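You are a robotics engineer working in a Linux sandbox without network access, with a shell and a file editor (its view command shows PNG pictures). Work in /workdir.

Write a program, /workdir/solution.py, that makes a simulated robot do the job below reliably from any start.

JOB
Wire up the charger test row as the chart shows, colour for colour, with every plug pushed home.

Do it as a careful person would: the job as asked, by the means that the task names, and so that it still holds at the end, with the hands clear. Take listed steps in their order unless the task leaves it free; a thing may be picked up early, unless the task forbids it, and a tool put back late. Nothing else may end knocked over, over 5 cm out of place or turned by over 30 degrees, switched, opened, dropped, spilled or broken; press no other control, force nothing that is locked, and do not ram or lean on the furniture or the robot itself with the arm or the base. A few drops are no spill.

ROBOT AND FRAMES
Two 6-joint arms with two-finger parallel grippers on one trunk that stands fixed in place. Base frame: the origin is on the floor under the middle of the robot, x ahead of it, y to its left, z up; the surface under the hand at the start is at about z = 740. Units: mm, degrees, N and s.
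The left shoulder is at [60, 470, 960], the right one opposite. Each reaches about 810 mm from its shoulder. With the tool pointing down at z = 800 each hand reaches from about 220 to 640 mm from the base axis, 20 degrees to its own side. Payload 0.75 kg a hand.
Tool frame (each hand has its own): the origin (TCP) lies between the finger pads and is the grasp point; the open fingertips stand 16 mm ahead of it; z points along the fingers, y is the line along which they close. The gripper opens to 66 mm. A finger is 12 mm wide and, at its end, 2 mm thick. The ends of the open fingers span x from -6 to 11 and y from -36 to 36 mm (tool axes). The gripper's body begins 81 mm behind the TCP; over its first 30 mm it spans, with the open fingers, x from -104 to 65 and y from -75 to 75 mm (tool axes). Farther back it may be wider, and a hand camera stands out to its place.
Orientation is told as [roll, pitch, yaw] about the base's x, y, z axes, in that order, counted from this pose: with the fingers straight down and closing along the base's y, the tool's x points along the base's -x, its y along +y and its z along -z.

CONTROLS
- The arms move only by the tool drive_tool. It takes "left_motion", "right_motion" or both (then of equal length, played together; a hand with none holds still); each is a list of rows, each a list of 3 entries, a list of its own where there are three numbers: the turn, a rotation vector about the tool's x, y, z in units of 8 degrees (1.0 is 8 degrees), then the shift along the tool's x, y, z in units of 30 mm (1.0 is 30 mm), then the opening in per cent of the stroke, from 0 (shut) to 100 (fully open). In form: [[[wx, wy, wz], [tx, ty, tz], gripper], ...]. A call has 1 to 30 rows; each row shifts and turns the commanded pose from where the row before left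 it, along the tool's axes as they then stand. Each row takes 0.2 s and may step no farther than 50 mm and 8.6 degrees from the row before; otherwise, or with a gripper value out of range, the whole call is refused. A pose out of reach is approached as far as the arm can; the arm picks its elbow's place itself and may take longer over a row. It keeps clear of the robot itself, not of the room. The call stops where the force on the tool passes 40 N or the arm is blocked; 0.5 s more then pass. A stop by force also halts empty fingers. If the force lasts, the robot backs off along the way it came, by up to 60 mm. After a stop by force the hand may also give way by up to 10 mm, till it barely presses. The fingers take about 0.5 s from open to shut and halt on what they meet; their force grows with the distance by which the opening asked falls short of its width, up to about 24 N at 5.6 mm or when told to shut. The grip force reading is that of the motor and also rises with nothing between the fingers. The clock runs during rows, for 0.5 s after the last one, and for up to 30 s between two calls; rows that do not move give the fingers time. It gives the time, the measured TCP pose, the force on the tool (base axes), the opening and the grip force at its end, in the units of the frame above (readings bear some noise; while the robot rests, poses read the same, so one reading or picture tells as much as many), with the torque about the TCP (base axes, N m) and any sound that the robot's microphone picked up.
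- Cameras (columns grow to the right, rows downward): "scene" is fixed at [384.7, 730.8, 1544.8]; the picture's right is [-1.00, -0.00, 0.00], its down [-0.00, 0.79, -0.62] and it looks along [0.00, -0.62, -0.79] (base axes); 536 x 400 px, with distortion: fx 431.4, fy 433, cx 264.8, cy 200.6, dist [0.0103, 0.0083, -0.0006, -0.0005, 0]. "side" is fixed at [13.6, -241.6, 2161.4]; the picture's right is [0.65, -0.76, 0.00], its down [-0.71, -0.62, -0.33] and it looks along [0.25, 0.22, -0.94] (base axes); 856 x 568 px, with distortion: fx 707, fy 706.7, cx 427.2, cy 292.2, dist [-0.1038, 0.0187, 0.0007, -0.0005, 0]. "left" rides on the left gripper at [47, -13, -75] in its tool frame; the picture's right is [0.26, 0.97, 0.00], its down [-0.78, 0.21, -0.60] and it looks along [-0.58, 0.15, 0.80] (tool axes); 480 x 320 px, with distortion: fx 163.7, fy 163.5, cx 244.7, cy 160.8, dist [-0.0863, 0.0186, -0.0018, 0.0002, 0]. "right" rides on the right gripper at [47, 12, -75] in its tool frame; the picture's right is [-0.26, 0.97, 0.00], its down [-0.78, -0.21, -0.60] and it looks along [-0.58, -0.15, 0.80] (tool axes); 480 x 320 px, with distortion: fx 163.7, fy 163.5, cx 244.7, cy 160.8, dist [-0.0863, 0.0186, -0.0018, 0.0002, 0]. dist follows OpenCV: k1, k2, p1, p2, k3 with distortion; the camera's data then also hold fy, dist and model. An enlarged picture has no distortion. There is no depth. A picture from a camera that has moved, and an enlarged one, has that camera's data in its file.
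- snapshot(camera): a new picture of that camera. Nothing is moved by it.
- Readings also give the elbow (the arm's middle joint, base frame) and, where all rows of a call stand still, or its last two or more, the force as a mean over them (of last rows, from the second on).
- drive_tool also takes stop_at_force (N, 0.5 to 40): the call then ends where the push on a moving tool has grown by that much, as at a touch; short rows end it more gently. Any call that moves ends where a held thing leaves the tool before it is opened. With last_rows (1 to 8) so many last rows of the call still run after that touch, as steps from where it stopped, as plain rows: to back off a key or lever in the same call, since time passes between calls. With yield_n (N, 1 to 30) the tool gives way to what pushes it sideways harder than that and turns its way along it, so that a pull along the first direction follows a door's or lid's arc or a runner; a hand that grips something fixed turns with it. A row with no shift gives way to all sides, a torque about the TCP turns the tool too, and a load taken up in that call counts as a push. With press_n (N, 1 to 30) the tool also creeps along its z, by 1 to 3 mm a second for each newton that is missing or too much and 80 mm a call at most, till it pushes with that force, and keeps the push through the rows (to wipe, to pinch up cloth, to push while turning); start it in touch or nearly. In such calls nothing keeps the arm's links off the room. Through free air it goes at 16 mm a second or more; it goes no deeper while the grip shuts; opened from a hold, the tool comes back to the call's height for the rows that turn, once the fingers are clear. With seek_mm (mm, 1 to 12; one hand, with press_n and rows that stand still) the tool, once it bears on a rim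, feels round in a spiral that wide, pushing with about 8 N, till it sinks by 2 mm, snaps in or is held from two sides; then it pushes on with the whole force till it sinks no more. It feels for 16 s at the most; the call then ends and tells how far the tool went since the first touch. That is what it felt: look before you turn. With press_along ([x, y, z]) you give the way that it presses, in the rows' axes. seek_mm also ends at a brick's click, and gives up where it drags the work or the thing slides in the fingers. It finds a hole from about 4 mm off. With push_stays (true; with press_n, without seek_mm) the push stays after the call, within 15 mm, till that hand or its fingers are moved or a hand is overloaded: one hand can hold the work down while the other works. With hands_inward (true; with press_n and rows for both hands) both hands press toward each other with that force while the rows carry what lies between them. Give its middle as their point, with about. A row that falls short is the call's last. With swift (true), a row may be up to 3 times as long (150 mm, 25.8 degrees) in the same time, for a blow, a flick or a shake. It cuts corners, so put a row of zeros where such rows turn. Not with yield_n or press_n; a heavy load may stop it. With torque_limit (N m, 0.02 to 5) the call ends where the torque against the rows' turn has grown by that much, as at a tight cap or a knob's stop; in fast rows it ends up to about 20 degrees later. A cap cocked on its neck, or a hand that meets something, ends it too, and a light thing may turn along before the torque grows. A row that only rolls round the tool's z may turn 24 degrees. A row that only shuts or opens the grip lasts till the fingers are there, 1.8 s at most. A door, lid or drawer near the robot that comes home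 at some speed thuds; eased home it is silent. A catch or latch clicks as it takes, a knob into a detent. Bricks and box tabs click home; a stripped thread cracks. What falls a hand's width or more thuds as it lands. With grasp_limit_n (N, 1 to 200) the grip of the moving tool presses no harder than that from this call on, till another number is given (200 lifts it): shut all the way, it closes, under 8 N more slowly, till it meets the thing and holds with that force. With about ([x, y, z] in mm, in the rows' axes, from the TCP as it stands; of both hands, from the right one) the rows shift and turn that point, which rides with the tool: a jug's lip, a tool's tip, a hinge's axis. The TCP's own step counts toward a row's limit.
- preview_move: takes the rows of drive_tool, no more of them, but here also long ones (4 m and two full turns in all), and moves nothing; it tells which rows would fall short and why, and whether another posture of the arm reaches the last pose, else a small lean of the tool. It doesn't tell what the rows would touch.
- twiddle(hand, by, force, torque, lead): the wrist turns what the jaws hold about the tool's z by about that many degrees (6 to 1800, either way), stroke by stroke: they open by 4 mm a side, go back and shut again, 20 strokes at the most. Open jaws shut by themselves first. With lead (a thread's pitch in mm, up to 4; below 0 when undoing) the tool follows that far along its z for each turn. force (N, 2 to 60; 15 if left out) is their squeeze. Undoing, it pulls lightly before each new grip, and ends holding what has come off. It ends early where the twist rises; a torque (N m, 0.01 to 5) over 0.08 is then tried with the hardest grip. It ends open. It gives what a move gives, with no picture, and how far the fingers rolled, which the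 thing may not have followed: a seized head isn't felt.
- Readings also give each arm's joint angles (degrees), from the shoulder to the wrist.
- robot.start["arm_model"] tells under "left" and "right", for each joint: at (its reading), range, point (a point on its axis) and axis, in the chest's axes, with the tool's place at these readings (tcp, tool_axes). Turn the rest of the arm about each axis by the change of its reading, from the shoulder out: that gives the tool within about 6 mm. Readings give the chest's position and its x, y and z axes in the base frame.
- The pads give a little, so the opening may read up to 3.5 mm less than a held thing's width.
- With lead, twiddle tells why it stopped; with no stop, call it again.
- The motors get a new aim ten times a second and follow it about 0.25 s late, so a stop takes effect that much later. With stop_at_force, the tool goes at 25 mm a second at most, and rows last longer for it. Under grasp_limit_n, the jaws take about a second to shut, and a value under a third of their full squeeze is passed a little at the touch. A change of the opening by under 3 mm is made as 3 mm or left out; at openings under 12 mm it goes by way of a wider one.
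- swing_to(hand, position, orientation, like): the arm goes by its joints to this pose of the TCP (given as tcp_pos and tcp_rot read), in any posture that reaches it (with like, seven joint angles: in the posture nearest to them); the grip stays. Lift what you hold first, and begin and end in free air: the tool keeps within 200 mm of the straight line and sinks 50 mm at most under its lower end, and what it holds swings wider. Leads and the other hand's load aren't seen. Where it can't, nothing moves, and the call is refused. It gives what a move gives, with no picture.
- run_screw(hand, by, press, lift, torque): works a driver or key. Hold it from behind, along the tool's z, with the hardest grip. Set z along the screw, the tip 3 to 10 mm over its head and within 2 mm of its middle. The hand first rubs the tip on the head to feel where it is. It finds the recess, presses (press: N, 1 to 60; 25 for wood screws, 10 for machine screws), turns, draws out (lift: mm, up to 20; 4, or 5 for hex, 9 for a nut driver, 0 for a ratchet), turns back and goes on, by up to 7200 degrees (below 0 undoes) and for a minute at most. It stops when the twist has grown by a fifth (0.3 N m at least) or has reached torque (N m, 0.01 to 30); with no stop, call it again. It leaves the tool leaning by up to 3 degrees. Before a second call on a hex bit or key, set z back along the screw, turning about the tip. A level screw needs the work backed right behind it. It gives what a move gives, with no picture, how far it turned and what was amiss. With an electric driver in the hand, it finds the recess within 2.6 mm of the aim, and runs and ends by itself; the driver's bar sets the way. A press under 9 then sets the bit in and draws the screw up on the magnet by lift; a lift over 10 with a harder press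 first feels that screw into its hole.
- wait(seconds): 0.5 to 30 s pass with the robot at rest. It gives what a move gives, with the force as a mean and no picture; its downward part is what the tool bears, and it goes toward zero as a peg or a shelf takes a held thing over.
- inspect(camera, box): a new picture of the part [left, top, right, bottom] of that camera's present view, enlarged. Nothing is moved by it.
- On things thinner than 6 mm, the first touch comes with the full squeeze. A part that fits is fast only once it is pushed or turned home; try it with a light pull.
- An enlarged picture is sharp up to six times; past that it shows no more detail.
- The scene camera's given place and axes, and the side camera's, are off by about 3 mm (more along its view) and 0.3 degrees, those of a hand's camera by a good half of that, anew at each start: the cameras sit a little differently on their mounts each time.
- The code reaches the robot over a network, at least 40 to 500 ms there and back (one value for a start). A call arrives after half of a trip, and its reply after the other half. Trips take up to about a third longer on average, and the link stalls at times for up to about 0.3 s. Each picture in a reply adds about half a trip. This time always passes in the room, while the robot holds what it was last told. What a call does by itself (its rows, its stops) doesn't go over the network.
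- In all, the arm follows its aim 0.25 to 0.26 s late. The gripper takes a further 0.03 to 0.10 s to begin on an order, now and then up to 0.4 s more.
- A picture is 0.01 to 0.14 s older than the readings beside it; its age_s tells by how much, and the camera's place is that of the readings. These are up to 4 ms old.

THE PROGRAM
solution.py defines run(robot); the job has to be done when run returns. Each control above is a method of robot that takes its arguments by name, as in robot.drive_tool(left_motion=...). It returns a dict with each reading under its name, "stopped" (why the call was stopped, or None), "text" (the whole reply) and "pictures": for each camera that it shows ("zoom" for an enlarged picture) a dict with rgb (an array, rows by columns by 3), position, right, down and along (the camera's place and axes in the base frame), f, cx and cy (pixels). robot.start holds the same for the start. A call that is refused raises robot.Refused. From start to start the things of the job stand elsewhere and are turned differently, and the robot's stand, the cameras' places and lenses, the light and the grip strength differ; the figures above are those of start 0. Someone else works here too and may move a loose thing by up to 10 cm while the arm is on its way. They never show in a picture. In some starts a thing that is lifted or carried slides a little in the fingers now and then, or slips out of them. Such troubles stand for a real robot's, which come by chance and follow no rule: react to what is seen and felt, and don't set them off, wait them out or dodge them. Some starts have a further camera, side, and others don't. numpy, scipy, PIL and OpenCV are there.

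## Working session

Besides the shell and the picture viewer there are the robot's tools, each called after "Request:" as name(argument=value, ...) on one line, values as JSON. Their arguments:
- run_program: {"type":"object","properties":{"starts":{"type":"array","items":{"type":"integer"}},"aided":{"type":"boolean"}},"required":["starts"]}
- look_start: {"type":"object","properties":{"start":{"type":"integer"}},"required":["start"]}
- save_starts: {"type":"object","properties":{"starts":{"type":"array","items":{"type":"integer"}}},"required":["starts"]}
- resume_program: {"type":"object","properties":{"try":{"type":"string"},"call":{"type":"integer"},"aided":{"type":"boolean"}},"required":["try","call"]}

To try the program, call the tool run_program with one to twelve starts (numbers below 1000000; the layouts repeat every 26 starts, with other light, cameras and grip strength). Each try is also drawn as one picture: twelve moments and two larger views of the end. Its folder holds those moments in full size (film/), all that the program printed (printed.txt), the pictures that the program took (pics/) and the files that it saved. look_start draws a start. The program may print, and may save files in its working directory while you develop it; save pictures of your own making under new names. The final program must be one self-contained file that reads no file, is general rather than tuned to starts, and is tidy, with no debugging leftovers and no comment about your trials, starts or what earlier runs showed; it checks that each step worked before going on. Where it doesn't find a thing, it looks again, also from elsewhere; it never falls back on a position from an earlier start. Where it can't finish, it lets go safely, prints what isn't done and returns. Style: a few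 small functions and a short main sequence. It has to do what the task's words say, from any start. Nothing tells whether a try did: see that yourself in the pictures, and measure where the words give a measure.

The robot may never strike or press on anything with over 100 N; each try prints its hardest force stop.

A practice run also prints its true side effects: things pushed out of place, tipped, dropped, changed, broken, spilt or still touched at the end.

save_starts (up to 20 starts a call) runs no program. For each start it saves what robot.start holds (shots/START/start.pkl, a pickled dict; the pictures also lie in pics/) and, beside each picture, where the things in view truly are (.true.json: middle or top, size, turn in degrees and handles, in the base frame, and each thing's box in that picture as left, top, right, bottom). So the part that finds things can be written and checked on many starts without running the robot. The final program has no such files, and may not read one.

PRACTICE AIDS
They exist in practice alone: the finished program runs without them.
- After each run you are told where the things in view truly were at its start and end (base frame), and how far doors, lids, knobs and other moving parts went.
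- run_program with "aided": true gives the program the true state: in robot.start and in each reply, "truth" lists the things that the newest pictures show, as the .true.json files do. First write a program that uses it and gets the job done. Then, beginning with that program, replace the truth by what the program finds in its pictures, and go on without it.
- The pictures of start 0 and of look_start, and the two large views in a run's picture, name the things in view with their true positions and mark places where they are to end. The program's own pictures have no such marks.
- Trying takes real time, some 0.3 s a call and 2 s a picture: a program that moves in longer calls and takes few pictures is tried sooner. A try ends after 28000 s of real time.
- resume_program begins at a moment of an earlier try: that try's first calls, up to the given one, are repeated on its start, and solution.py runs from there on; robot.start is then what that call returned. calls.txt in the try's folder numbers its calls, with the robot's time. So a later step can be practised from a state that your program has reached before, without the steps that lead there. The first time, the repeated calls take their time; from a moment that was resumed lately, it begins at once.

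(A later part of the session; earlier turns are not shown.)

```bash
cd /workdir && cat src/vision.py
```

```text
# ---------------------------------------------------------------- pictures

def sample(image, uv):
    flat = np.asarray(uv, np.float32).reshape(-1, uv.shape[-2], 2)
    values = cv2.remap(image, flat, None, cv2.INTER_LINEAR)
    return values.reshape(uv.shape[:-1] + image.shape[2:])


def tone_features(rgb):
    """Two log chromas and a down-weighted log brightness."""
    r, g, b = np.moveaxis(np.log(np.maximum(rgb, 0) + 12), -1, 0)
    return np.stack([r - g, b - g, 0.3 * (r + g + b) / 3], -1)


def tone_gaps(rgb):
    """How far colours are from each lead's and, last, from the bare bench's."""
    features = tone_features(rgb)
    gaps = [np.linalg.norm(features - tone_features(TONES[name]), axis=-1) for name in (*LEADS, 'wood', 'shade')]
    return np.array(gaps[:-2] + [np.minimum(*gaps[-2:])])


class View:
    """An undistorted picture, balanced on the bench's wood. pose is the camera's in the row's frame."""

    def __init__(self, picture, gains=1.0, balance=True):
        self.f, self.centre = picture['f'], np.array([picture['cx'], picture['cy']])
        axes = np.transpose([picture['right'], picture['down'], picture['along']])
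        self.told = pose(picture['position'], Rotation.from_matrix(axes).as_matrix())
        self.pose = self.told
        rgb = cv2.GaussianBlur(np.asarray(picture['rgb'], np.float32), (0, 0), 0.6)
        self.gains = np.ones(3) * gains
        few = rgb[::4, ::4].reshape(-1, 3)
        for tolerance in (0.2, 0.08) if balance else ():
            gap = tone_features(few * self.gains) - tone_features(TONES['wood'])
            wood = (np.hypot(gap[:, 0], gap[:, 1]) < tolerance) & (abs(gap[:, 2]) < 0.18)
            if wood.mean() > 0.1:
                self.gains = TONES['wood'] / np.median(few[wood], axis=0)
        self.rgb = (rgb * self.gains).astype(np.float32)
        self.clear = np.zeros(rgb.shape[:2], np.float32)
        self.clear[2:-2, 2:-2] = 1

    def pixels(self, points):
        """Where points given in the camera's axes show."""
        return self.f * points[..., :2] / np.maximum(points[..., 2:], 1) + self.centre

    def hide(self, points, margin=0):
        """Leave out the hull of points given in the camera's axes."""
        hull = cv2.convexHull(np.round(self.pixels(points)).astype(np.int32))
        cv2.fillConvexPoly(self.clear, hull, 0)
        if margin >= 1:
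            cv2.polylines(self.clear, [hull], True, 0, int(2 * margin))

    def shows(self, uv):
        return sample(self.clear, uv) > 0.99

    def likeness(self, colour):
        """For each pixel, 0 to 1: how much nearer it is to a lead's colour than to any other."""
        gaps = tone_gaps(self.rgb)
        own, other = gaps[LEADS.index(colour)], np.delete(gaps, LEADS.index(colour), 0).min(0)
        return np.clip(0.5 + 1.5 * (other - own) / (other + own + 1e-6), 0, 1).astype(np.float32)


Fit = namedtuple('Fit', 'pose covariance found share merit')


def lay_out(view, eye, outline):
    """An outline as a camera at eye sees it: its points in the camera's axes, pixels and normals."""
    points, tangents, across, weights, steps = outline(eye[:3, 3])
    local = apply(inverse(eye), points)
    uv = view.pixels(local)
    normals = unit(view.pixels(local + 0.1 * tangents @ eye[:3, :3]) - uv)[:, ::-1] * [1, -1]
    normals *= np.sign(((view.pixels(local + 0.1 * across @ eye[:3, :3]) - uv) * normals).sum(1))[:, None]
    return local, uv, normals, weights, steps


def edge_profiles(view, uv, normals, offsets, steps, likeness):
    """Edge strength along each normal: by the expected colour step, or by leaving a plug's colour."""
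    def at(image, shift):
        return sample(image, uv[:, None] + (offsets + shift)[None, :, None] * normals[:, None])

    change = (at(view.rgb, 0.8) - at(view.rgb, -0.8)) / (0.5 * (at(view.rgb, 2.5) + at(view.rgb, -2.5)) + 15)
    if likeness is None:
        strength = (change * steps[:, None]).sum(2) / (steps ** 2).sum(1)[:, None]
        return strength * (at(view.clear, 2) * at(view.clear, -2) > 0.99)
    strength = np.linalg.norm(change, axis=2) * np.clip(at(likeness, -2.5) - 0.8 * at(likeness, 2.5), 0, 1)
    return strength * (at(view.clear, -2) > 0.99)


def strongest(profiles, offsets):
    i = np.clip(profiles.argmax(1), 1, len(offsets) - 2)
    a, b, c = (profiles[np.arange(len(i)), i + k] for k in (-1, 0, 1))
    place = offsets[i] + (offsets[1] - offsets[0]) * np.clip((a - c) / np.minimum(2 * (a - 2 * b + c), -1e-9), -0.5, 0.5)
    return place, b * ((b >= a) & (b >= c) & (a > 0) & (c > 0))


def fit_edges(view, outline, guess, covariance, reaches, slack, likeness=None, start=None):
    """Move the camera's pose in a thing's frame until the thing's outline lies on the picture's edges.
    reaches are the search distances in pixels, slack is the model's error in mm."""
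    eye, prior = guess if start is None else start, np.linalg.inv(covariance)
    for reach in reaches:
        local, uv, normals, weights, steps = lay_out(view, eye, outline)
        seen = (local[:, 2] > 20) & view.shows(uv - 2 * normals) if len(uv) else np.zeros(0, bool)
        if seen.sum() < 8:
            return Fit(guess, covariance, 0, 0.0, -np.inf)
        local, uv, normals, weights = local[seen], uv[seen], normals[seen], weights[seen]
        offsets = np.arange(-reach - 0.5, reach + 0.6, 0.5)
        profiles = edge_profiles(view, uv, normals, offsets, None if steps is None else steps[seen], likeness)
        gaps, strength = strongest(profiles * np.exp(-0.2 * (offsets / reach) ** 2), offsets)
        noise = np.hypot(0.5, slack * view.f / local[:, 2])
        trust = weights * np.clip(strength / 0.2, 0, 1) ** 2 * (strength > 0.05) / noise ** 2
        sight = local / local[:, 2:]
        slope = np.c_[normals, -(normals * sight[:, :2]).sum(1)] * view.f / local[:, 2:]
        J = -np.c_[slope, np.cross(local, slope)]
        step, pull = np.zeros(6), prior @ between(eye, guess)
        for _ in range(6):
            w = trust / (1 + ((gaps - J @ step) / (reach / 4)) ** 2)
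            information = J.T @ (J * w[:, None]) + prior
            step = np.linalg.solve(information, J.T @ (w * gaps) + pull)
        eye = moved(eye, step)
    good = (strength > 0.05) & (abs(gaps - J @ step) < 0.6 + noise / 2)
    support = np.clip(strength / 0.15, 0, 1) / (1 + ((gaps - J @ step) / (0.5 + noise / 2)) ** 2)
    return Fit(eye, np.linalg.inv(information), int(good.sum()), float(good.mean()), float((support - 0.3).sum()))


def swing_search(view, eye, span):
    """The camera's pose, turned by up to span degrees, that lays most of the row's edges on the picture's."""
    local, uv, normals, weights, steps = lay_out(view, eye, row_outline)
    near = (local[:, 2] > 20) & np.all(abs(uv - view.centre) < 2 * view.f, axis=1)
    if near.sum() < 20:
        return eye
    local, normals, steps = local[near], normals[near], steps[near] / (steps[near] ** 2).sum(1)[:, None]
    grid = np.radians(np.linspace(-span, span, 2 * int(np.radians(span) * view.f / 2 + 1) + 1))
    turns = Rotation.from_rotvec(np.stack(np.meshgrid(grid, grid, grid[::2]), -1).reshape(-1, 3)).as_matrix()
    log = np.log(cv2.GaussianBlur(view.rgb, (0, 0), 1.0) + 15)
    clear = cv2.erode(view.clear, np.ones((5, 5)))[..., None]
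    gradient = [cv2.Sobel(log, -1, *order) / 8 * clear for order in ((1, 0), (0, 1))]
    scores = []
    for chunk in np.array_split(turns, len(turns) // 500 + 1):
        gx, gy = ((sample(g, view.pixels(local @ chunk)) * steps).sum(2) for g in gradient)
        along, aside = gx * normals[:, 0] + gy * normals[:, 1], gx * normals[:, 1] - gy * normals[:, 0]
        scores.append(np.clip(along - abs(aside), -0.02, 0.1).sum(1))
    return eye @ pose(axes=turns[np.concatenate(scores).argmax()])


def carried(covariance, T):
    """The covariance of steps in a frame's axes, told for the frame that lies at T in it."""
    R, (x, y, z) = T[:3, :3].T, T[:3, 3]
    A = np.block([[R, R @ np.array([[0, z, -y], [-z, 0, x], [y, -x, 0]])], [np.zeros((3, 3)), R]])
    return A @ covariance @ A.T


def fit_plug(view, colour, guesses, covariance, reach):
    """The best pose of a plug in the camera's frame, refined from guesses that each come with a handicap.
    covariance is in the plug's axes, reach in mm."""
    likeness, fits = view.likeness(colour), []
    for guess, handicap in guesses:
        pixels = max(3.0, reach * view.f / guess[2, 3])
        fit = fit_edges(view, partial(plug_outline, colour=colour), inverse(guess), carried(covariance, inverse(guess)),
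                        np.r_[pixels, np.geomspace(pixels, 2.5, 6), 2.5], 0.15, likeness)
        step = between(guess, inverse(fit.pose))
        strayed = step @ np.linalg.solve(covariance, step) / 4
        fits.append(fit._replace(pose=inverse(fit.pose), merit=fit.merit - handicap - strayed))
    return max(fits, key=lambda fit: fit.merit)


def underside(plug, colour):
    """The height of the lowest point of a plug's body."""
    return plug[2, 3] - abs(plug[2, :3]) @ (half_size(colour) - 2) - 2


def resting_poses(plug, colour, eye):
    """The ways in which a plug may lie, rolled by its cord or propped up, that show at one place from an eye."""
    sight = (eye - plug[:3, 3]) / (eye - plug[:3, 3])[2]
    rolls = (0, 22, -22, 55, -55, 90) if colour in USB else (0, 18, -18, 45)
    for roll, (pitch, lift, back) in product(rolls, ((0, 0, 0), (0, 0, 6), (18, 1, 0), (-12, 3, 0), (5, 7, 0))):
        T = pose(plug[:3, 3] - back * plug[:3, 0], euler(roll, pitch, heading(plug)))
        yield pose((lift - underside(T, colour)) * sight) @ T, min(abs(roll), 30) / 15 + abs(pitch) / 12 + lift / 4


def grid(corner, axes, size, cell):
    """Points of a level grid: rows run against x and columns against y from a corner, in these axes."""
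    down, across = np.meshgrid(*((np.arange(int(s / cell)) + 0.5) * cell for s in size), indexing='ij')
    return corner - down[..., None] * axes[:, 0] - across[..., None] * axes[:, 1]


def colours_at(view, points, margin=0):
    """The colours of points, and which of them show at least margin pixels clear of the fingers."""
    local = apply(inverse(view.pose), points)
    uv = view.pixels(local)
    clear = view.clear.copy()
    clear[2:-2, 2:-2] = cv2.erode(clear[2:-2, 2:-2], np.ones((2 * margin + 1,) * 2))
    return sample(view.rgb, uv), (sample(clear, uv) > 0.99) & (local[..., 2] > 20)


def hidden(points, sight, row, obstacles):
    """Which points have the stand or an obstacle in their line of sight."""
    blocked = crosses(apply(row, points), sight @ row[:3, :3].T, STAND[0], STAND[1] + 4)
    near = points[:, 0] > -130
    for low, high in obstacles:
        blocked[near] |= crosses(points[near], sight[near], low - 1, high + 1)
    return blocked


def find_row(view, cell=2.5):
    """Match the boxes' pale tops and their print in a view whose pose is in the base frame."""
    x, y = np.meshgrid(100 - np.arange(cell / 2, 110, cell), 390 - np.arange(cell / 2, 780, cell), indexing='ij')
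    tops, ink = np.zeros((2,) + x.shape, np.float32)
    for low, high in BOXES:
        tops[(x > low[0]) & (x < high[0]) & (y > low[1]) & (y < high[1])] = 1
    for middle in STATIONS:
        ink[(abs(np.hypot(y - middle, x - 35) - 24) < 0.7 * cell) | ((abs(y - middle) < 7) & (abs(x - 35) < 12))] = 1
    for middle in (SUPPLY, METER):
        ink[(abs(y - middle) < 70) & ((abs(x - 61) < 14) | (abs(x - 21) < 7))] = 1
    best = (-1.0, None)
    for yaw in np.arange(-20, 20.1, 1.5):
        axes = euler(0, 0, yaw)
        corner = axes @ [850, 650, BENCH_HEIGHT + 79]
        rgb, seen = colours_at(view, grid(corner, axes, (550, 1300), cell))
        log = np.log(rgb + 8)
        pale = np.clip(log[..., 2] - log[..., 0], -0.45, -0.1) * seen - 0.45 * ~seen
        light = log.mean(2)
        dark = np.minimum(cv2.morphologyEx(light, cv2.MORPH_CLOSE, np.ones((7, 7))) - light, 0.6) * (pale > -0.3)
        score = sum(cv2.matchTemplate(np.float32(image), pattern, cv2.TM_CCOEFF_NORMED)
                    for image, pattern in ((pale, tops), (cv2.blur(np.float32(dark), (3, 3)), ink)))
        _, peak, _, (j, i) = cv2.minMaxLoc(score)
        if peak > best[0]:
            best = (peak, pose(corner - axes @ [i * cell + 100, j * cell + 390, 79], axes))
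    return best


BARE = len(LEADS)


def colour_mixes():
    """Labels and colours, relative to the wood's, of the leads in light, shade and glare, and of their blurred rims."""
    mixes = [(BARE, np.full(3, light)) for light in (0.6, 0.8, 1.0, 1.1)]
    for label, colour in enumerate(LEADS):
        tone = TONES[colour]
        for look in (tone, tone * (1 if colour == 'white' else 0.7), 0.75 * tone + 64):
            mixes += [(label if share > (0.7 if colour == 'black' else 0.4) else BARE, 1 + share * (look / TONES['wood'] - 1))
                      for share in (0.15, 0.33, 0.5, 0.65, 0.8, 1)]
    return (np.array(column) for column in zip(*mixes))


def lead_labels(rgb, seen):
    """Which lead, or BARE, each seen cell of a view from above shows."""
    ratio = rgb / TONES['wood']
    light = ratio.mean(2)
    wood = seen & (np.ptp(ratio, axis=2) < 0.2 * light) & (light > 0.45)
    light[~wood] = np.median(light[wood]) if wood.any() else 1
    level = cv2.medianBlur(np.uint8(np.minimum(100 * light, 255)), 21) / 100
    labels, mixes = colour_mixes()
    dimmed = np.eye(3) - 0.7 / 3
    return labels[cKDTree(mixes @ dimmed).query(ratio[seen] / level[seen, None] @ dimmed)[1]]


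class Bench:
    """A map of the bench top: the lead that each cell last showed, and whether it may have changed since."""
    CELL, CORNER = 1.5, np.array([120, 606, 6.0])
    POINTS = grid(CORNER, np.eye(3), (423, 1212), CELL)

    def __init__(self, row):
        x, y = self.POINTS[..., 0], self.POINTS[..., 1]
        self.open = ((x < -3) | (abs(y) > BOXES[0][1][1] + 3)) & (apply(row, self.POINTS)[..., 0] > STAND[1][0] - 14)
        self.cells = np.full(x.shape, BARE)
        self.stale = self.open.copy()
        self.mistaken = []

    def within(self, point, radius):
        return np.linalg.norm(self.POINTS[..., :2] - point[:2], axis=2) < radius

    def paint(self, view, row, obstacles):
        rgb, seen = colours_at(view, self.POINTS, int(view.f / 40))
        seen &= self.open
        sight = unit(view.pose[:3, 3] - self.POINTS[seen])
        seen[seen] = (sight[:, 2] > 0.6) & ~hidden(self.POINTS[seen], sight, row, obstacles)
        self.cells[seen] = lead_labels(rgb, seen)
        self.stale[seen] = False

    def disturb(self, colour, point):
        """Note that a lead has been taken from a place, which may have moved anything."""
        self.cells[self.within(point, 45) & self.own(colour)] = BARE
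        self.stale, self.mistaken = self.open.copy(), []

    def stalest(self, colour=None):
        """The place most worth a look, along a lead if one is given. None if all is known."""
        stale = cv2.morphologyEx(np.uint8(self.stale), cv2.MORPH_OPEN, np.ones((7, 7)))
        worth = cv2.blur(np.float32(stale), (161, 81)) * stale
        if colour:
            known = self.own(colour) | self.within(np.mean(CHART[colour], axis=0), 30)
            worth /= 1 + (cv2.distanceTransform(np.uint8(~known), cv2.DIST_L2, 3) * self.CELL / 40) ** 2
        else:
            worth *= (abs(self.POINTS[..., 1]) < 500) * (1 + self.POINTS[..., 1] / 700)
        return self.POINTS.reshape(-1, 3)[worth.argmax()] if worth.any() else None

    def shares(self, mask, places, xs, ys):
        """For each place (x, y, yaw), the mean of a mask over a lattice of points laid there."""
        places = np.atleast_2d(places)
        lattice = np.array([complex(x, y) for x in xs for y in ys])
        at = (places[:, 0] + 1j * places[:, 1])[:, None] + np.exp(1j * np.radians(places[:, 2:])) * lattice
        uv = np.stack([self.CORNER[1] - at.imag, self.CORNER[0] - at.real], -1) / self.CELL - 0.5
        return sample(np.float32(mask), uv).mean(1)

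    def own(self, colour):
        return self.cells == LEADS.index(colour)

    def foreign(self, colour):
        """The cells of other leads, without specks and rims."""
        others = np.uint8(~self.own(colour) & (self.cells != BARE))
        return cv2.morphologyEx(others, cv2.MORPH_OPEN, np.ones((2, 2)))

    def plugs(self, colour):
        """Poses of the patches of a colour that are shaped like a plug with its cord, the best first."""
        own, half = np.float32(self.own(colour)), half_size(colour)[1]
        mass, soft = (cv2.GaussianBlur(own, (0, 0), size / self.CELL) for size in (5, 1.2))
        cord, covered = cv2.dilate(own, np.ones((3, 3))), self.foreign(colour)
        inside = np.linspace(-11, 11, 6), np.array([-1, 0, 1]) * (half / 3 + 2.5)
        found = []
        for peak in self.POINTS[(mass > 0.5) & (mass == cv2.dilate(mass, np.ones((15, 15))))][:40]:
            places = np.array(list(product(*(p + np.arange(-6, 7, 2) for p in peak[:2]), range(0, 360, 10))))
            body = self.shares(soft + 0.6 * covered, places, *inside)
            tail = self.shares(np.maximum(cord, 0.4 * covered), places, np.linspace(-36, -18, 7), [0])
            halo = self.shares(soft, places, (-32, -24, -8, 0, 8), (-half - 5, half + 5))
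            nose = self.shares(soft, places, (27, 31, 35), (-6, -3, 0, 3, 6))
            scores = body + 0.4 * tail - 0.6 * halo - 0.9 * nose - 0.1 * self.shares(soft, places, (17, 20), (-6, 0, 6))
            found.append((scores.max(), lying(*places[scores.argmax()])))
        plugs = []
        for score, plug in sorted(found, key=lambda match: -match[0]):
            taken = [other[:3, 3] for other in plugs] + [place for name, place in self.mistaken if name == colour]
            if score > 0.95 and all(distance(plug[:3, 3], place) > 16 for place in taken):
                plugs.append(plug)
        self.scores = sorted((round(float(f[0]), 2) for f in found), reverse=True)  #D
        return plugs

    def clutter(self, colour, plug, along=0.0):
        """The share of the fingers' way to a plug that cords and other plugs take up."""
        place, half = (*plug[:2, 3], heading(plug)), half_size(colour)[1]
        xs, beside = along + np.linspace(-8, 8, 9), np.arange(half + 4, half + 11, 2)
        foreign, far = self.foreign(colour), beside[2:]
        return (self.shares(foreign, place, xs, np.linspace(2 - half, half - 2, 7))[0]
                + self.shares(foreign, place, xs, np.r_[beside, -beside])[0]
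                + 0.5 * self.shares(self.own(colour), place, xs, np.r_[far, -far])[0]) / 2

    def cord_pieces(self, colour):
        """Poses of straight pieces of a lead's cord."""
        own, pieces = self.own(colour), []
        depth = cv2.distanceTransform(np.uint8(own), cv2.DIST_L2, 3)
        for point in self.POINTS[own & (depth == cv2.dilate(depth, np.ones((3, 3)))) & (depth < 3)]:
            if all(distance(point, other[:3, 3]) > 15 for other in pieces):
                places = [(*point[:2], yaw) for yaw in range(-90, 90, 6)]
                along = self.shares(depth, places, np.linspace(-14, 14, 15), [0])
                if self.shares(own, places[along.argmax()], np.linspace(-14, 14, 15), [0])[0] > 0.9:
                    pieces.append(lying(*places[along.argmax()], CORD))
        return pieces

    def lost_end(self, colour):
        """Where a lead whose plug can't be made out most likely ends: at a doubtful patch, or far from its sockets."""
        doubtful = [place for name, place in self.mistaken if name == colour]
        points = [piece[:3, 3] for piece in self.cord_pieces(colour)] + [np.array(CHART[colour][0])]
        return doubtful[0] if doubtful else max(points, key=lambda point: distance(point, np.mean(CHART[colour], axis=0)))
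```

```bash
cd /workdir && cat src/arm.py src/model.py dbg.py c1.py
```

```text
# ---------------------------------------------------------------- the robot

class Calibration:
    """A Kalman filter over the row's place and, for each arm, its joint offsets and camera mount."""

    def __init__(self, row):
        arm = np.r_[0.6, 0.6, 0.8, 2.0, 1.5, 2.0, [1.7] * 3, np.radians([0.2] * 3)]
        self.x = np.r_[row[:3, 3], heading(row), np.zeros(24)]
        self.P = np.diag(np.r_[9, 9, 2, 0.8, arm, arm] ** 2)

    @staticmethod
    def split(x, side):
        own = x[4:16] if side == 'left' else x[16:]
        return pose(x[:3], euler(0, 0, x[3])), own[:6], own[6:]

    def camera(self, arm, view, x):
        row, offsets, mount = self.split(x, arm.side)
        error = arm.chain.forward(arm.joints + offsets) @ inverse(arm.chain.forward(arm.joints))
        return inverse(row) @ moved(error @ view.told, mount)

    def update(self, arm, view, span=0.0):
        """Fit the row in a view of this arm's camera, and learn from the fit if it is sound."""
        guess = view.pose
        A = np.transpose([between(guess, self.camera(arm, view, self.x + 0.001 * e)) / 0.001 for e in np.eye(28)])
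        S = A @ self.P @ A.T + spread(0.5, 0.15)
        reach = max(3.0, view.f / 60)
        fit = fit_edges(view, row_outline, guess, S, np.r_[reach, np.geomspace(reach, 2, 5)], 0.6,
                        start=swing_search(view, guess, span) if span else None)
        step = between(guess, fit.pose)
        weight = np.linalg.inv(S)
        if fit.found < 20 or fit.share < 0.4 or step @ weight @ step > 30:
            return None
        gain = self.P @ A.T @ weight
        self.x = self.x + gain @ step
        self.P = self.P - gain @ (S - fit.covariance) @ gain.T + 1e-4 * np.diag(np.diag(self.P))
        view.pose = fit.pose
        return fit

    def centre(self, arm, point):
        """Learn that a point given in the camera's axes lies midway between the fingers."""
        def aside(x):
            return apply(moved(arm.mount, self.split(x, arm.side)[2]), point)[1]

        A = np.array([(aside(self.x + 0.001 * e) - aside(self.x)) / 0.001 for e in np.eye(28)])
        gain = self.P @ A / (A @ self.P @ A + 0.4)
        self.x, self.P = self.x - gain * aside(self.x), self.P - np.outer(gain, A @ self.P)


class Setback(Exception):
    """A step that did not work. The hand lets go and the step is planned anew."""


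class Arm:
    """One arm with its camera. Poses are true ones in the row's frame unless they are called read."""
    PLAY = np.array([0.15, 0.85, 0.5, 0.25, 0.25, 0.2])       # half the friction dead band of each joint
    STIFFNESS = np.array([3.4, 3.8, 5.0, 2.0, 2.0, 2.0])      # N m a degree
    SAFE = 112.0                                              # a height of the TCP that clears everything

    def __init__(self, robot, side, calibration):
        self.robot, self.side, self.calibration = robot, side, calibration
        self.chain = Chain(robot.start, side)
        self.sounds = ''
        self.note(robot.start)
        self.aim, self.grip = self.read, 66.0
        self.lens = robot.start['pictures'][side]
        view = View(self.lens)
        self.gains = view.gains
        self.mount = inverse(self.chain.forward(self.chain.start)) @ view.told

    def note(self, reply):
        self.reply = reply
        self.read = pose(reply[self.side + '_tcp_pos'], euler(*reply[self.side + '_tcp_rot']) @ FINGERS_DOWN)
        self.joints = np.array(reply[self.side + '_joint angles'])[Chain.JOINTS]
        self.opening = reply[self.side + '_opening']
        self.force = np.array(reply[self.side + '_ft_force'])
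        self.listen(reply)

    def listen(self, reply):
        self.sounds += reply.get('heard') or ''
        if reply.get('heard'): log('  HEARD', reply['heard'], self.side, reply.get('time'))  #D

    @property
    def errors(self):
        return self.calibration.split(self.calibration.x, self.side)

    @property
    def tool(self):
        row, offsets, _ = self.errors
        error = self.chain.forward(self.joints + offsets) @ inverse(self.chain.forward(self.joints))
        return inverse(row) @ error @ self.read

    @property
    def camera(self):
        """The camera's pose in the tool's frame."""
        return moved(self.mount, self.errors[2])

    def solve(self, T):
        """The joint readings for a pose, or None where it is beyond the arm or near a singularity."""
        row, offsets, _ = self.errors
        q = self.chain.solve(row @ T)
        return q - offsets if q is not None and self.chain.allows(q - offsets) else None

    def strain(self, T):
        """0 for an easy posture, more toward the limits."""
        q = self.solve(T)
        if q is None:
            return np.inf
        limits = np.maximum(0, np.maximum(self.chain.limits[:, 0] - q, q - self.chain.limits[:, 1]) + 14).sum() / 8
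        return limits + max(0, 55 - q[2], q[2] - 135) / 14 + max(0, 25 - q[4]) / 8

    def winds(self, A, B):
        """Whether the hand would go the long way round between two poses, winding up a cord that it holds."""
        start, end = self.solve(A), self.solve(B)
        return start is not None and end is not None and abs(self.chain.swing(start, end)) > 0.95 * np.pi

    def drive(self, reads, pace=45.0, **options):
        """Play read poses in rows of at most pace mm. Raises a Setback if something stops the hand."""
        rows, aims = [], [self.aim]
        for T in reads:
            start, whole = aims[-1], between(aims[-1], T)
            count = int(max(np.linalg.norm(whole[:3]) / pace, np.degrees(np.linalg.norm(whole[3:])) / 8.4)) + 1
            aims += [moved(start, whole * (i + 1) / count) for i in range(count)]
        for a, b in zip(aims, aims[1:]):
            step = between(a, b)
            rows.append([(np.degrees(step[3:]) / 8).tolist(), (step[:3] / 30).tolist(), self.grip / 0.66])
        for i in range(0, len(rows), 30):
            self.note(self.robot.drive_tool(**{self.side + '_motion': rows[i:i + 30]}, **options))
            if self.reply['stopped']:
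                self.aim = self.read
                log('STOP', self.side, self.reply['stopped'], self.tool[:3, 3])  #D
                raise Setback(self.reply['stopped'])
            if 'reach' in self.reply['text']: log('SHORT', [l[l.index('reach') - 80:][:200] for l in self.reply['text'].split('\n') if 'reach' in l])  #D
        self.aim = aims[-1]
        rec_drive(self)  #D
        if np.linalg.norm(self.force) > 36.5:
            self.ease()

    def ease(self):
        """Back off a little from the force limit, at which the robot drops its aim without a word."""
        self.drive([moved(self.aim, 0.12 * between(self.aim, self.read))])
        log('  EASED', self.force)  #D
        if np.linalg.norm(self.force) < 17:
            self.aim = self.read

    def relax(self):
        self.drive([self.read], pace=10)

    def move(self, *postures, pace=40.0):
        """Go through joint angles on straight lines, as far as the arm's reach allows that."""
        qs = [self.chain.solve(self.aim)]
        for q in postures:
            qs += self.chain.line(qs[-1], q, pace)
        self.drive([self.chain.forward(q) for q in qs[1:] + qs[-1:]])
        read = self.chain.solve(self.read)
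        self.aim = self.chain.forward(read + np.clip(qs[-1] - read, -1.3 * self.PLAY, 1.3 * self.PLAY))
        if distance(self.read[:3, 3], self.chain.forward(qs[-1])[:3, 3]) > 30:
            raise Setback('the hand is held back')

    def shifted(self, q, shift):
        """The posture that shifts the tool from another: without a turn where the arm can do that."""
        shift = self.errors[0][:3, :3] @ shift
        straight = self.chain.solve(pose(shift) @ self.chain.forward(q))
        sound = straight is not None and self.chain.allows(straight) and abs(straight - q).max() < 45
        return straight if sound else self.chain.shifted(q, shift)

    def shift(self, *shifts, pace=15.0):
        """Go through shifts that all count from where the tool is."""
        self.move(*(self.shifted(self.chain.solve(self.read), shift) for shift in shifts), pace=pace)

    def posture(self, T):
        q = self.solve(T)
        if q is None:
            raise Setback('out of reach')
        return q

    def above(self, q):
        return self.shifted(q, max(0, self.SAFE + BENCH_HEIGHT - self.chain.forward(q)[2, 3]) * Z)

    def travel(self, q, pace=40.0):
        """Go to a posture, over the top unless it is close by."""
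        goal = self.chain.forward(q)
        if distance(self.read[:2, 3], goal[:2, 3]) < 25 and np.linalg.norm(between(self.read, goal)[3:]) < 0.5:
            self.move(q, pace=pace / 2)
        else:
            self.move(self.above(self.chain.solve(self.read)), self.above(q), q, pace=pace)

    def set_grip(self, opening, force=200):
        self.grip = float(opening)
        self.drive([self.aim] * 4, grasp_limit_n=force)

    def look(self, point=None, zoom=1.0, balance=False):
        """A picture, enlarged around a point of the row's frame, with the fingers masked."""
        size = np.array(self.lens['rgb'].shape[1::-1])
        middle = size / 2
        if point is not None:
            local = apply(inverse(self.tool @ self.camera), point)
            ray = local[:2] / max(local[2], 1)
            k1, k2 = self.lens['dist'][:2]
            r2 = min(ray @ ray, 4)
            middle = self.lens['f'] * ray * (1 + k1 * r2 + k2 * r2 ** 2) + [self.lens['cx'], self.lens['cy']]
        half = size / zoom / 2
        middle = np.clip(middle, half, size - half)
        box = [int(round(v)) for v in np.r_[middle - half, middle + half]]
        reply = self.robot.inspect(camera=self.side, box=box)
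        self.listen(reply)
        view = View(reply['pictures']['zoom'], self.gains, balance)
        self.gains = view.gains
        view.pose = self.calibration.camera(self, view, self.calibration.x)
        for part in fingers(self.opening):
            view.hide(apply(inverse(self.camera), part), view.f / 160)
        return view


class Glide:
    """Fine moves of a point of the tool. The wrist rests, while each of the three big joints
    is aimed past its friction, whose share is learnt from step to step."""

    def __init__(self, arm, point, goal, offset):
        """Start with the point at an offset from where the goal pose has it."""
        self.arm, self.point = arm, point
        self.lead, self.way = np.zeros(3), np.zeros(3)
        self.target, self.joints = apply(goal, point), arm.posture(goal)
        arm.travel(arm.chain.shifted(self.joints, arm.errors[0][:3, :3] @ offset, point), pace=30)

    @property
    def error(self):
        return apply(self.arm.tool, self.point) - self.target

    @property
    def slopes(self):
        return self.arm.errors[0][:3, :3].T @ self.arm.chain.slopes(self.arm.joints, self.point)

    @property
    def push(self):
        """How far the aim leads the point beyond what friction needs, in mm."""
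        return self.slopes[:, :3] @ self.lead

    def reading(self):
        return (self.arm.chain.solve(self.arm.read)[:3] + self.arm.joints[:3]) / 2

    def aim_at(self, goal, pace, bend=0.0):
        aim = np.r_[goal + self.lead + self.way * Arm.PLAY[:3], self.joints[3:]] + bend
        self.arm.drive([self.arm.chain.forward(aim)], pace)

    def step(self, shift, gain=0.4):
        wanted = np.linalg.solve(self.slopes[:, :3], shift)
        self.way = np.where(abs(wanted) > 0.03, np.sign(wanted), self.way)
        goal = self.reading() + wanted
        self.aim_at(goal, max(1.5, np.linalg.norm(shift) / 2))
        self.lead = np.clip(self.lead + gain * (goal - self.reading()), -4, 4)

    def press(self, force, resting=None):
        """Bend every joint so far that the point, which must bear on something, pushes with a force in N.
        A resting joint leaves part of its load to its friction, which keeps the force reading low."""
        self.way = np.sign(np.linalg.solve(self.slopes[:, :3], force)) * np.where(np.arange(3) == resting, -0.4, 1)
        self.aim_at(self.reading(), 10, np.degrees(force @ self.slopes) / 1000 / Arm.STIFFNESS)
        log('    p', force, self.error, self.arm.force, self.arm.opening)  #D


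# ---------------------------------------------------------------- the things of the job
# Everything is placed in the row's frame: the origin is on the bench under the middle
# of the front faces, x runs into the boxes, y to the left and z up.

PITCH = 159.5
STATIONS = (2 * PITCH, 0.0, -2 * PITCH)
SUPPLY, METER = PITCH, -PITCH
STATION_SIZE = (70.6, 53.2, 80.1)       # depth, half width, height
CASE_SIZE = (86.0, 90.3, 78.1)
BOXES = [(np.array([0, y - w, 0]), np.array([d, y + w, h]))
         for ys, (d, w, h) in ((STATIONS, STATION_SIZE), ((SUPPLY, METER), CASE_SIZE)) for y in ys]
BENCH_HEIGHT = 740.0
STAND = (np.array([-400.0, -900, 800]), np.array([181.0, 900, 832]))      # the robot's own slab, base frame


def station_dc(number):
    return 0.0, STATIONS[number - 1] + 27, 29.9


def station_usb(number):
    return 0.0, STATIONS[number - 1] - 27, 68.0


def case_socket(middle, place):
    return 0.0, middle + 100 - 40 * place, 33.9


CHART = {
    'red': (station_dc(1), case_socket(SUPPLY, 1)),
    'yellow': (case_socket(SUPPLY, 2), station_dc(2)),
    'green': (case_socket(SUPPLY, 3), station_dc(3)),
    'black': (case_socket(SUPPLY, 4), case_socket(METER, 1)),
    'blue': (station_usb(1), case_socket(METER, 2)),
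    'white': (station_usb(2), case_socket(METER, 3)),
    'orange': (case_socket(METER, 4), station_usb(3)),
}
USB = ('blue', 'white', 'orange')

# A plug's frame: the origin in the middle of its body, x toward the tip.
BODY = 13.0                             # half length of the body
TIP = 23.0
CORD = 2.2                              # a cord's radius


def half_size(colour):
    return np.array([BODY, 9.0 if colour in USB else 6.0, 6.0])


def period(colour):
    """The roll after which a plug looks the same."""
    return 180 if colour in USB else 90


def lead_length(colour):
    return distance(*CHART[colour]) + 195


def seated(socket, roll=0.0):
    """The pose of a plug that is home."""
    return pose(socket - BODY * X, euler(roll, 0, 0))


TONES = {name: np.array(rgb, float) for name, rgb in {
    'wood': (190, 165, 120), 'shade': (112, 96, 68), 'grain': (165, 125, 95), 'hole': (60, 50, 40),
    'grey': (125, 135, 150), 'cream': (200, 195, 180),
    'red': (190, 66, 60), 'yellow': (216, 188, 52), 'green': (62, 142, 78), 'black': (48, 47, 46),
    'blue': (58, 98, 178), 'white': (215, 215, 213), 'orange': (228, 124, 55)}.items()}
LEADS = list(CHART)

# The hand in tool axes, as convex parts. A finger's y counts outward from its pad.
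FINGER = [np.array([(s * x, y, z) for s in (1, -1) for x, y, z in part], float) for part in (
    [(6.2, 0.8, 16.3), (6.2, 2.8, 16.3), (6, 2.5, -48), (12.5, 22, -14), (12, 20, -48)],
    [(12.5, 10, -20), (12.5, 20, -14), (12.5, 29, -15), (12.5, 36, -21), (12.5, 37, -32), (12.5, 5, -48)],
    [(12, 5, -40), (12, 36, -34), (14, 6, -68), (14, 40, -68)])]
HOUSING = [corners(low, high) for low, high in (
    ((-28, -75, -111), (28, 75, -81)), ((-104, -30, -130), (65, 30, -81)), ((20, -30, -90), (60, 30, -68)))]


def fingers(opening):
    return [(part + opening / 2 * Y) * [1, s, 1] for part in FINGER for s in (1, -1)]


@lru_cache
def hand_points(opening):
    return np.array([a + t * (b - a) for part in fingers(opening) + HOUSING
                     for a, b in combinations(part, 2) for t in np.linspace(0, 1, 5)])


def row_edges():
    """Points on the row's sharp edges. Each has a tangent, a direction across it, the normal
    of its face, the step in log colour across it, a side that must be unseen, and a weight."""
    edges, none = [], np.zeros(3)

    def step(a, b):
        return np.log(TONES[b] / TONES[a])

    def line(a, b, across, normal, change, gap, unseen=none, weight=1.0):
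        a, b = np.array(a, float), np.array(b, float)
        count = max(2, int(np.linalg.norm(b - a) / gap))
        for t in (np.arange(count) + 0.5) / count:
            edges.append((a + t * (b - a), unit(b - a), across, normal, change, unseen, weight))

    def ring(middle, radius, change, count):
        for angle in np.arange(count) * 2 * np.pi / count:
            out = np.cos(angle) * Y + np.sin(angle) * Z
            edges.append((middle + radius * out, np.cross(X, out), out, -X, change, none, 1.0))

    def slot(middle, change):
        for s in (1, -1):
            line(middle + 2.9 * s * Z - 6 * Y, middle + 2.9 * s * Z + 6 * Y, s * Z, -X, change, 2.5)
            line(middle + 6.7 * s * Y - 2 * Z, middle + 6.7 * s * Y + 2 * Z, s * Y, -X, change, 1.3)

    depth, half, top = STATION_SIZE
    for number, y in enumerate(STATIONS, 1):
        for z, below, above in ((19.5, 'wood', 'black'), (42.8, 'black', 'grain'), (57.7, 'grain', 'white')):
            line([0, y - half + 3, z], [0, y + half - 3, z], Z, -X, step(below, above), 6)
            for s in (1, -1):
                line([3, y + s * half, z], [depth - 3, y + s * half, z], Z, s * Y, step(below, above), 8)
        ring(station_dc(number), 7.15, step('white', 'black'), 16)
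        ring(station_dc(number), 4.95, step('black', 'white'), 12)
        slot(station_usb(number), step('hole', 'white'))
        rim = step('white', 'wood')
        for s in (1, -1):
            side = y + s * (half - 0.3)
            line([0.6, side, 22], [0.6, side, 41], s * Y, -X, step('black', 'wood'), 4, s * Y, 0.3)
            line([4, side, top - 0.5], [depth - 4, side, top - 0.5], s * Y, Z, rim, 8, s * Y, 0.3)
        line([depth - 0.5, y - half + 4, top - 0.5], [depth - 0.5, y + half - 4, top - 0.5], X, Z, rim, 8, X, 0.3)
    depth, half, top = CASE_SIZE
    for y, tone in ((SUPPLY, 'grey'), (METER, 'cream')):
        for place in (1, 2, 3, 4):
            if y == SUPPLY or place == 1:
                ring(case_socket(y, place), 3.3, step('hole', tone), 16)
            else:
                slot(case_socket(y, place), step('hole', tone))
        hue = step('wood', tone) - step('wood', tone).mean()
        line([0, y - half + 5, 2.3], [0, y + half - 5, 2.3], Z, -X, hue, 6, weight=0.4)
        for s in (1, -1):
            side = y + s * (half - 0.5)
            line([1, side, 7], [1, side, top - 5], s * Y, -X, -hue, 8, s * Y, 0.2)
    return [np.array(column, float) for column in zip(*edges)]


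ROW_EDGES = row_edges()


def row_outline(eye, around=(0, 0, 0), radius=np.inf):
    points, tangents, across, normals, steps, unseen, weights = ROW_EDGES
    sight = unit(eye - points)
    seen = ((sight * normals).sum(1) > 0.15) & ((sight * unseen).sum(1) <= 0)
    seen &= np.linalg.norm(points - around, axis=1) < radius
    for low, high in BOXES:
        seen &= ~crosses(points + 2 * normals, sight, low, high)
    return points[seen], tangents[seen], across[seen], weights[seen], steps[seen]


def plug_outline(eye, colour, rounding=2.0):
    """Points on the silhouette of a plug's rounded body and strain relief."""
    half = half_size(colour)
    core, axes, found = half - rounding, np.eye(3), []
    for k in range(3):
        i, j = (k + 1) % 3, (k + 2) % 3
        for a, b in product((1, -1), repeat=2):
            middle = a * core[i] * axes[i] + b * core[j] * axes[j]
            out = unit(np.cross(axes[k], eye - middle))
            out *= np.sign(a * out[i] + b * out[j])
            if min(a * out[i], b * out[j]) >= 0:
                found += [(middle + t * axes[k] + rounding * out, axes[k], out)
                          for t in np.linspace(-core[k], core[k], 10 if k == 0 else 8)]
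    body = len(found)
    for s, x in product((1, -1), np.linspace(-22, -14.5, 5)):
        out = s * unit(np.cross(X, eye))
        found.append((x * X + (3.9 + 0.1 * (x + BODY)) * out, unit(X + 0.1 * out), out))
    points, tangents, across = (np.array(column) for column in zip(*found))
    sight = unit(eye - points)
    relief = np.arange(len(points)) >= body
    behind = crosses(points - 60 * sight, sight, -half - 0.5, half + 0.5)
    under = crosses(points - 60 * sight, sight, np.array([-30, -3.6, -3.6]), np.array([-BODY - 1, 3.6, 3.6]))
    keep = np.where(relief, ~behind, ~under)
    return points[keep], tangents[keep], across[keep], np.where(relief, 0.5, 1.0)[keep], None


import pickle, time, sys
np.set_printoptions(precision=2, suppress=True, linewidth=200)
LOG=open('o.txt','w'); NPIC=[0]; T0=time.time()
def log(*a): print(*a,file=LOG,flush=True)
def rpyof(T): return Rotation.from_matrix(T[:3,:3]).as_euler('xyz',degrees=True).round(1)
def pp(T): return f'{T[:3,3].round(1)} {rpyof(T)}'
def brief(a): return [l for l in a.reply['text'].split('\n') if not l.startswith(('left','right','chest','time'))]
def overlay(view,items,k=1):
    im=np.clip(view.rgb[:,:,::-1],0,255).astype(np.uint8).copy()
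    im=cv2.resize(im,None,fx=k,fy=k,interpolation=cv2.INTER_CUBIC)
    cs,_=cv2.findContours(cv2.resize((view.clear>0).astype(np.uint8),None,fx=k,fy=k,interpolation=0),cv2.RETR_LIST,cv2.CHAIN_APPROX_NONE); cv2.drawContours(im,cs,-1,(255,255,0),1)
    for eye,outline,col in items:
        local,uv,*_=lay_out(view,eye,outline)
        for u,z in zip(uv,local[:,2]):
            if z>20 and abs(u).max()<3000: cv2.circle(im,tuple(np.round((u+.5)*k-.5).astype(int)),1,col,-1)
    return im
def show(view,name,row=False,plug=None):
    it=[(view.pose,row_outline,(0,255,0))] if row else []
    if plug: it.append((inverse(plug[1]),partial(plug_outline,colour=plug[0]),(255,0,255)))
    NPIC[0]+=1; cv2.imwrite(f'd{NPIC[0]:03d}_{name}.jpg',overlay(view,it)); log(f'    [d{NPIC[0]:03d}]')
def mapimage(b):
    pal=np.array([TONES[c][::-1] for c in LEADS]+[TONES['wood'][::-1]*0.7],np.uint8); im=pal[b.cells.astype(int)].copy(); im[b.stale&(b.cells==BARE)]=(70,95,105); im[~b.open]=(40,60,70)
    for c in LEADS:
        for p in b.plugs(c):
            u=[tuple(int(v) for v in ((b.CORNER-q)[1::-1]/b.CELL)) for q in (p[:3,3],apply(p,35*X))]; cv2.arrowedLine(im,*u,(255,0,255),1,tipLength=0.3)
    return im
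def showmap(cell):
    NPIC[0]+=1; cv2.imwrite(f'd{NPIC[0]:03d}_map.png',mapimage(cell.bench)); log(f'    [d{NPIC[0]:03d}] map',{c:len(cell.bench.plugs(c)) for c in LEADS})
def final_pictures(robot,cell):
    showmap(cell)
    for c in ('side','scene'):
        p=robot.start['pictures'].get(c)
        if p is None: continue
        V=View(p); u=V.pixels(apply(inverse(V.told)@cell.row,corners((-200,-400,0),(20,400,70)))); s=np.array(p['rgb'].shape[1::-1])
        box=np.r_[np.clip(u.min(0),0,s),np.clip(u.max(0),0,s)]
        cv2.imwrite(f'end_{c}.jpg',robot.inspect(camera=c,box=[int(x) for x in box])['pictures']['zoom']['rgb'][:,:,::-1])


REC={'views':[], 'drives':[], 'n':0}
def record(robot):
    for name in ('drive_tool','inspect','snapshot','wait','preview_move','swing_to'):
        def wrap(f):
            def g(*a,**k):
                REC['n']+=1
                return f(*a,**k)
            return g
        try: setattr(robot,name,wrap(getattr(robot,name)))
        except Exception as e: log('norec',name,e)
def rec_view(arm,view,tag):
    REC['views'].append(dict(n=REC['n'],side=arm.side,pose=view.pose,gains=view.gains,opening=arm.opening,camera=arm.camera,row=arm.errors[0],tag=tag,tool=arm.tool))
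def rec_drive(arm):
    r=arm.reply; s=arm.side
    REC['drives'].append((s,arm.chain.solve(arm.aim),arm.joints,r[s+'_ft_force'],r[s+'_moment'],r['time'],arm.opening))
def rec_save():
    pickle.dump(REC,open('rec.pkl','wb'))
from lib import *
import glob,os
os.makedirs('cc',exist_ok=True)
if not os.path.exists('H.pkl'):
  D=[]
  for run in sorted(glob.glob('runs/025_start*')+glob.glob('runs/01[5-7]_start*')):
    for V in load_views(run):
        t=V.rec['tag']
        if t[0]=='held' and t[3]==2.5:
            colour,held,slack=t[1:]; cam=V.rec['camera']; op=V.rec['opening']; guesses=[]
            for T, pitch in product(pinched(held, colour, op)[:2], (0, -9, 9, -18, 18)):
                guess = pose(T[:3, 3], euler(0, pitch, 0) @ T[:3, :3])
                guesses.append((inverse(cam) @ guess, abs(pitch) / 8 + misfit(guess, colour, op)))
            fit = fit_plug(V, colour, guesses, spread([slack, 1.5, slack], [2 * slack, 2 * slack, 1]), slack)
            V.rgb=V.rgb.astype(np.float16); V.clear=V.clear.astype(np.uint8)
            D.append((f'{run[7]}_{run.split("start")[1]}_{V.rec["n"]}',V,fit.pose,colour))
  pickle.dump(D,open('H.pkl','wb'))
def overlaid(view, plug, colour):
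    """How much of a plug is behind something of another lead's colour that also shows beyond its rear."""
    body, half = np.zeros(view.clear.shape, np.uint8), half_size(colour) - 1
    for low, high in ((-half, half), ((-24, -2, -2), (-BODY, 2, 2))):
        cv2.fillConvexPoly(body, cv2.convexHull(np.int32(view.pixels(apply(plug, corners(low, high))))), 1)
    beyond = (cv2.dilate(body, np.ones((21, 21))) == 0) & (np.indices(body.shape)[0] < view.pixels(plug[:3, 3])[1])
    labels = np.where(cv2.erode(view.clear, np.ones((7, 7))) > 0, tone_gaps(view.rgb).argmin(0), BARE)
    most = 0; M=np.zeros_like(body)
    for other in set(range(BARE)) - {LEADS.index(colour)}:
        count, parts = cv2.connectedComponents(cv2.morphologyEx(np.uint8(labels == other), cv2.MORPH_OPEN, np.ones((7, 7))))
        over, far = (np.bincount(parts[zone], minlength=count)[1:] for zone in (body > 0, beyond))
        most = max(most, *over[far > 150], 0)
        for k in np.nonzero((far>150)&(over>0))[0]: M[parts==k+1]=1
    return most, M, body
res=[]
known={'5_2_548','5_5_857','5_4_832','5_4_1463','5_2_1042','5_2_1069','5_1_1862','5_1_1840','5_1_1811','5_2_652','5_5_414'}
for n,V,P,colour in pickle.load(open('H.pkl','rb')):
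    V.rgb=V.rgb.astype(np.float32); V.clear=V.clear.astype(np.float32)
    s,m,body=overlaid(V,P,colour)
    im=np.clip(V.rgb[:,:,::-1],0,255).astype(np.uint8).copy()
    for x,col in((m,(255,0,255)),(body,(255,255,0))):
        cs,_=cv2.findContours(np.uint8(x),cv2.RETR_LIST,cv2.CHAIN_APPROX_NONE); cv2.drawContours(im,cs,-1,col,1)
    cv2.imwrite(f'cc/{s:04d}_{n}{"K"*(n in known)}.jpg',im); res.append(s)
    if n in known: print(n,s,end='; ')
print(len(res),np.histogram(res,[0,1,50,100,200,400,800,1e5])[0])
```

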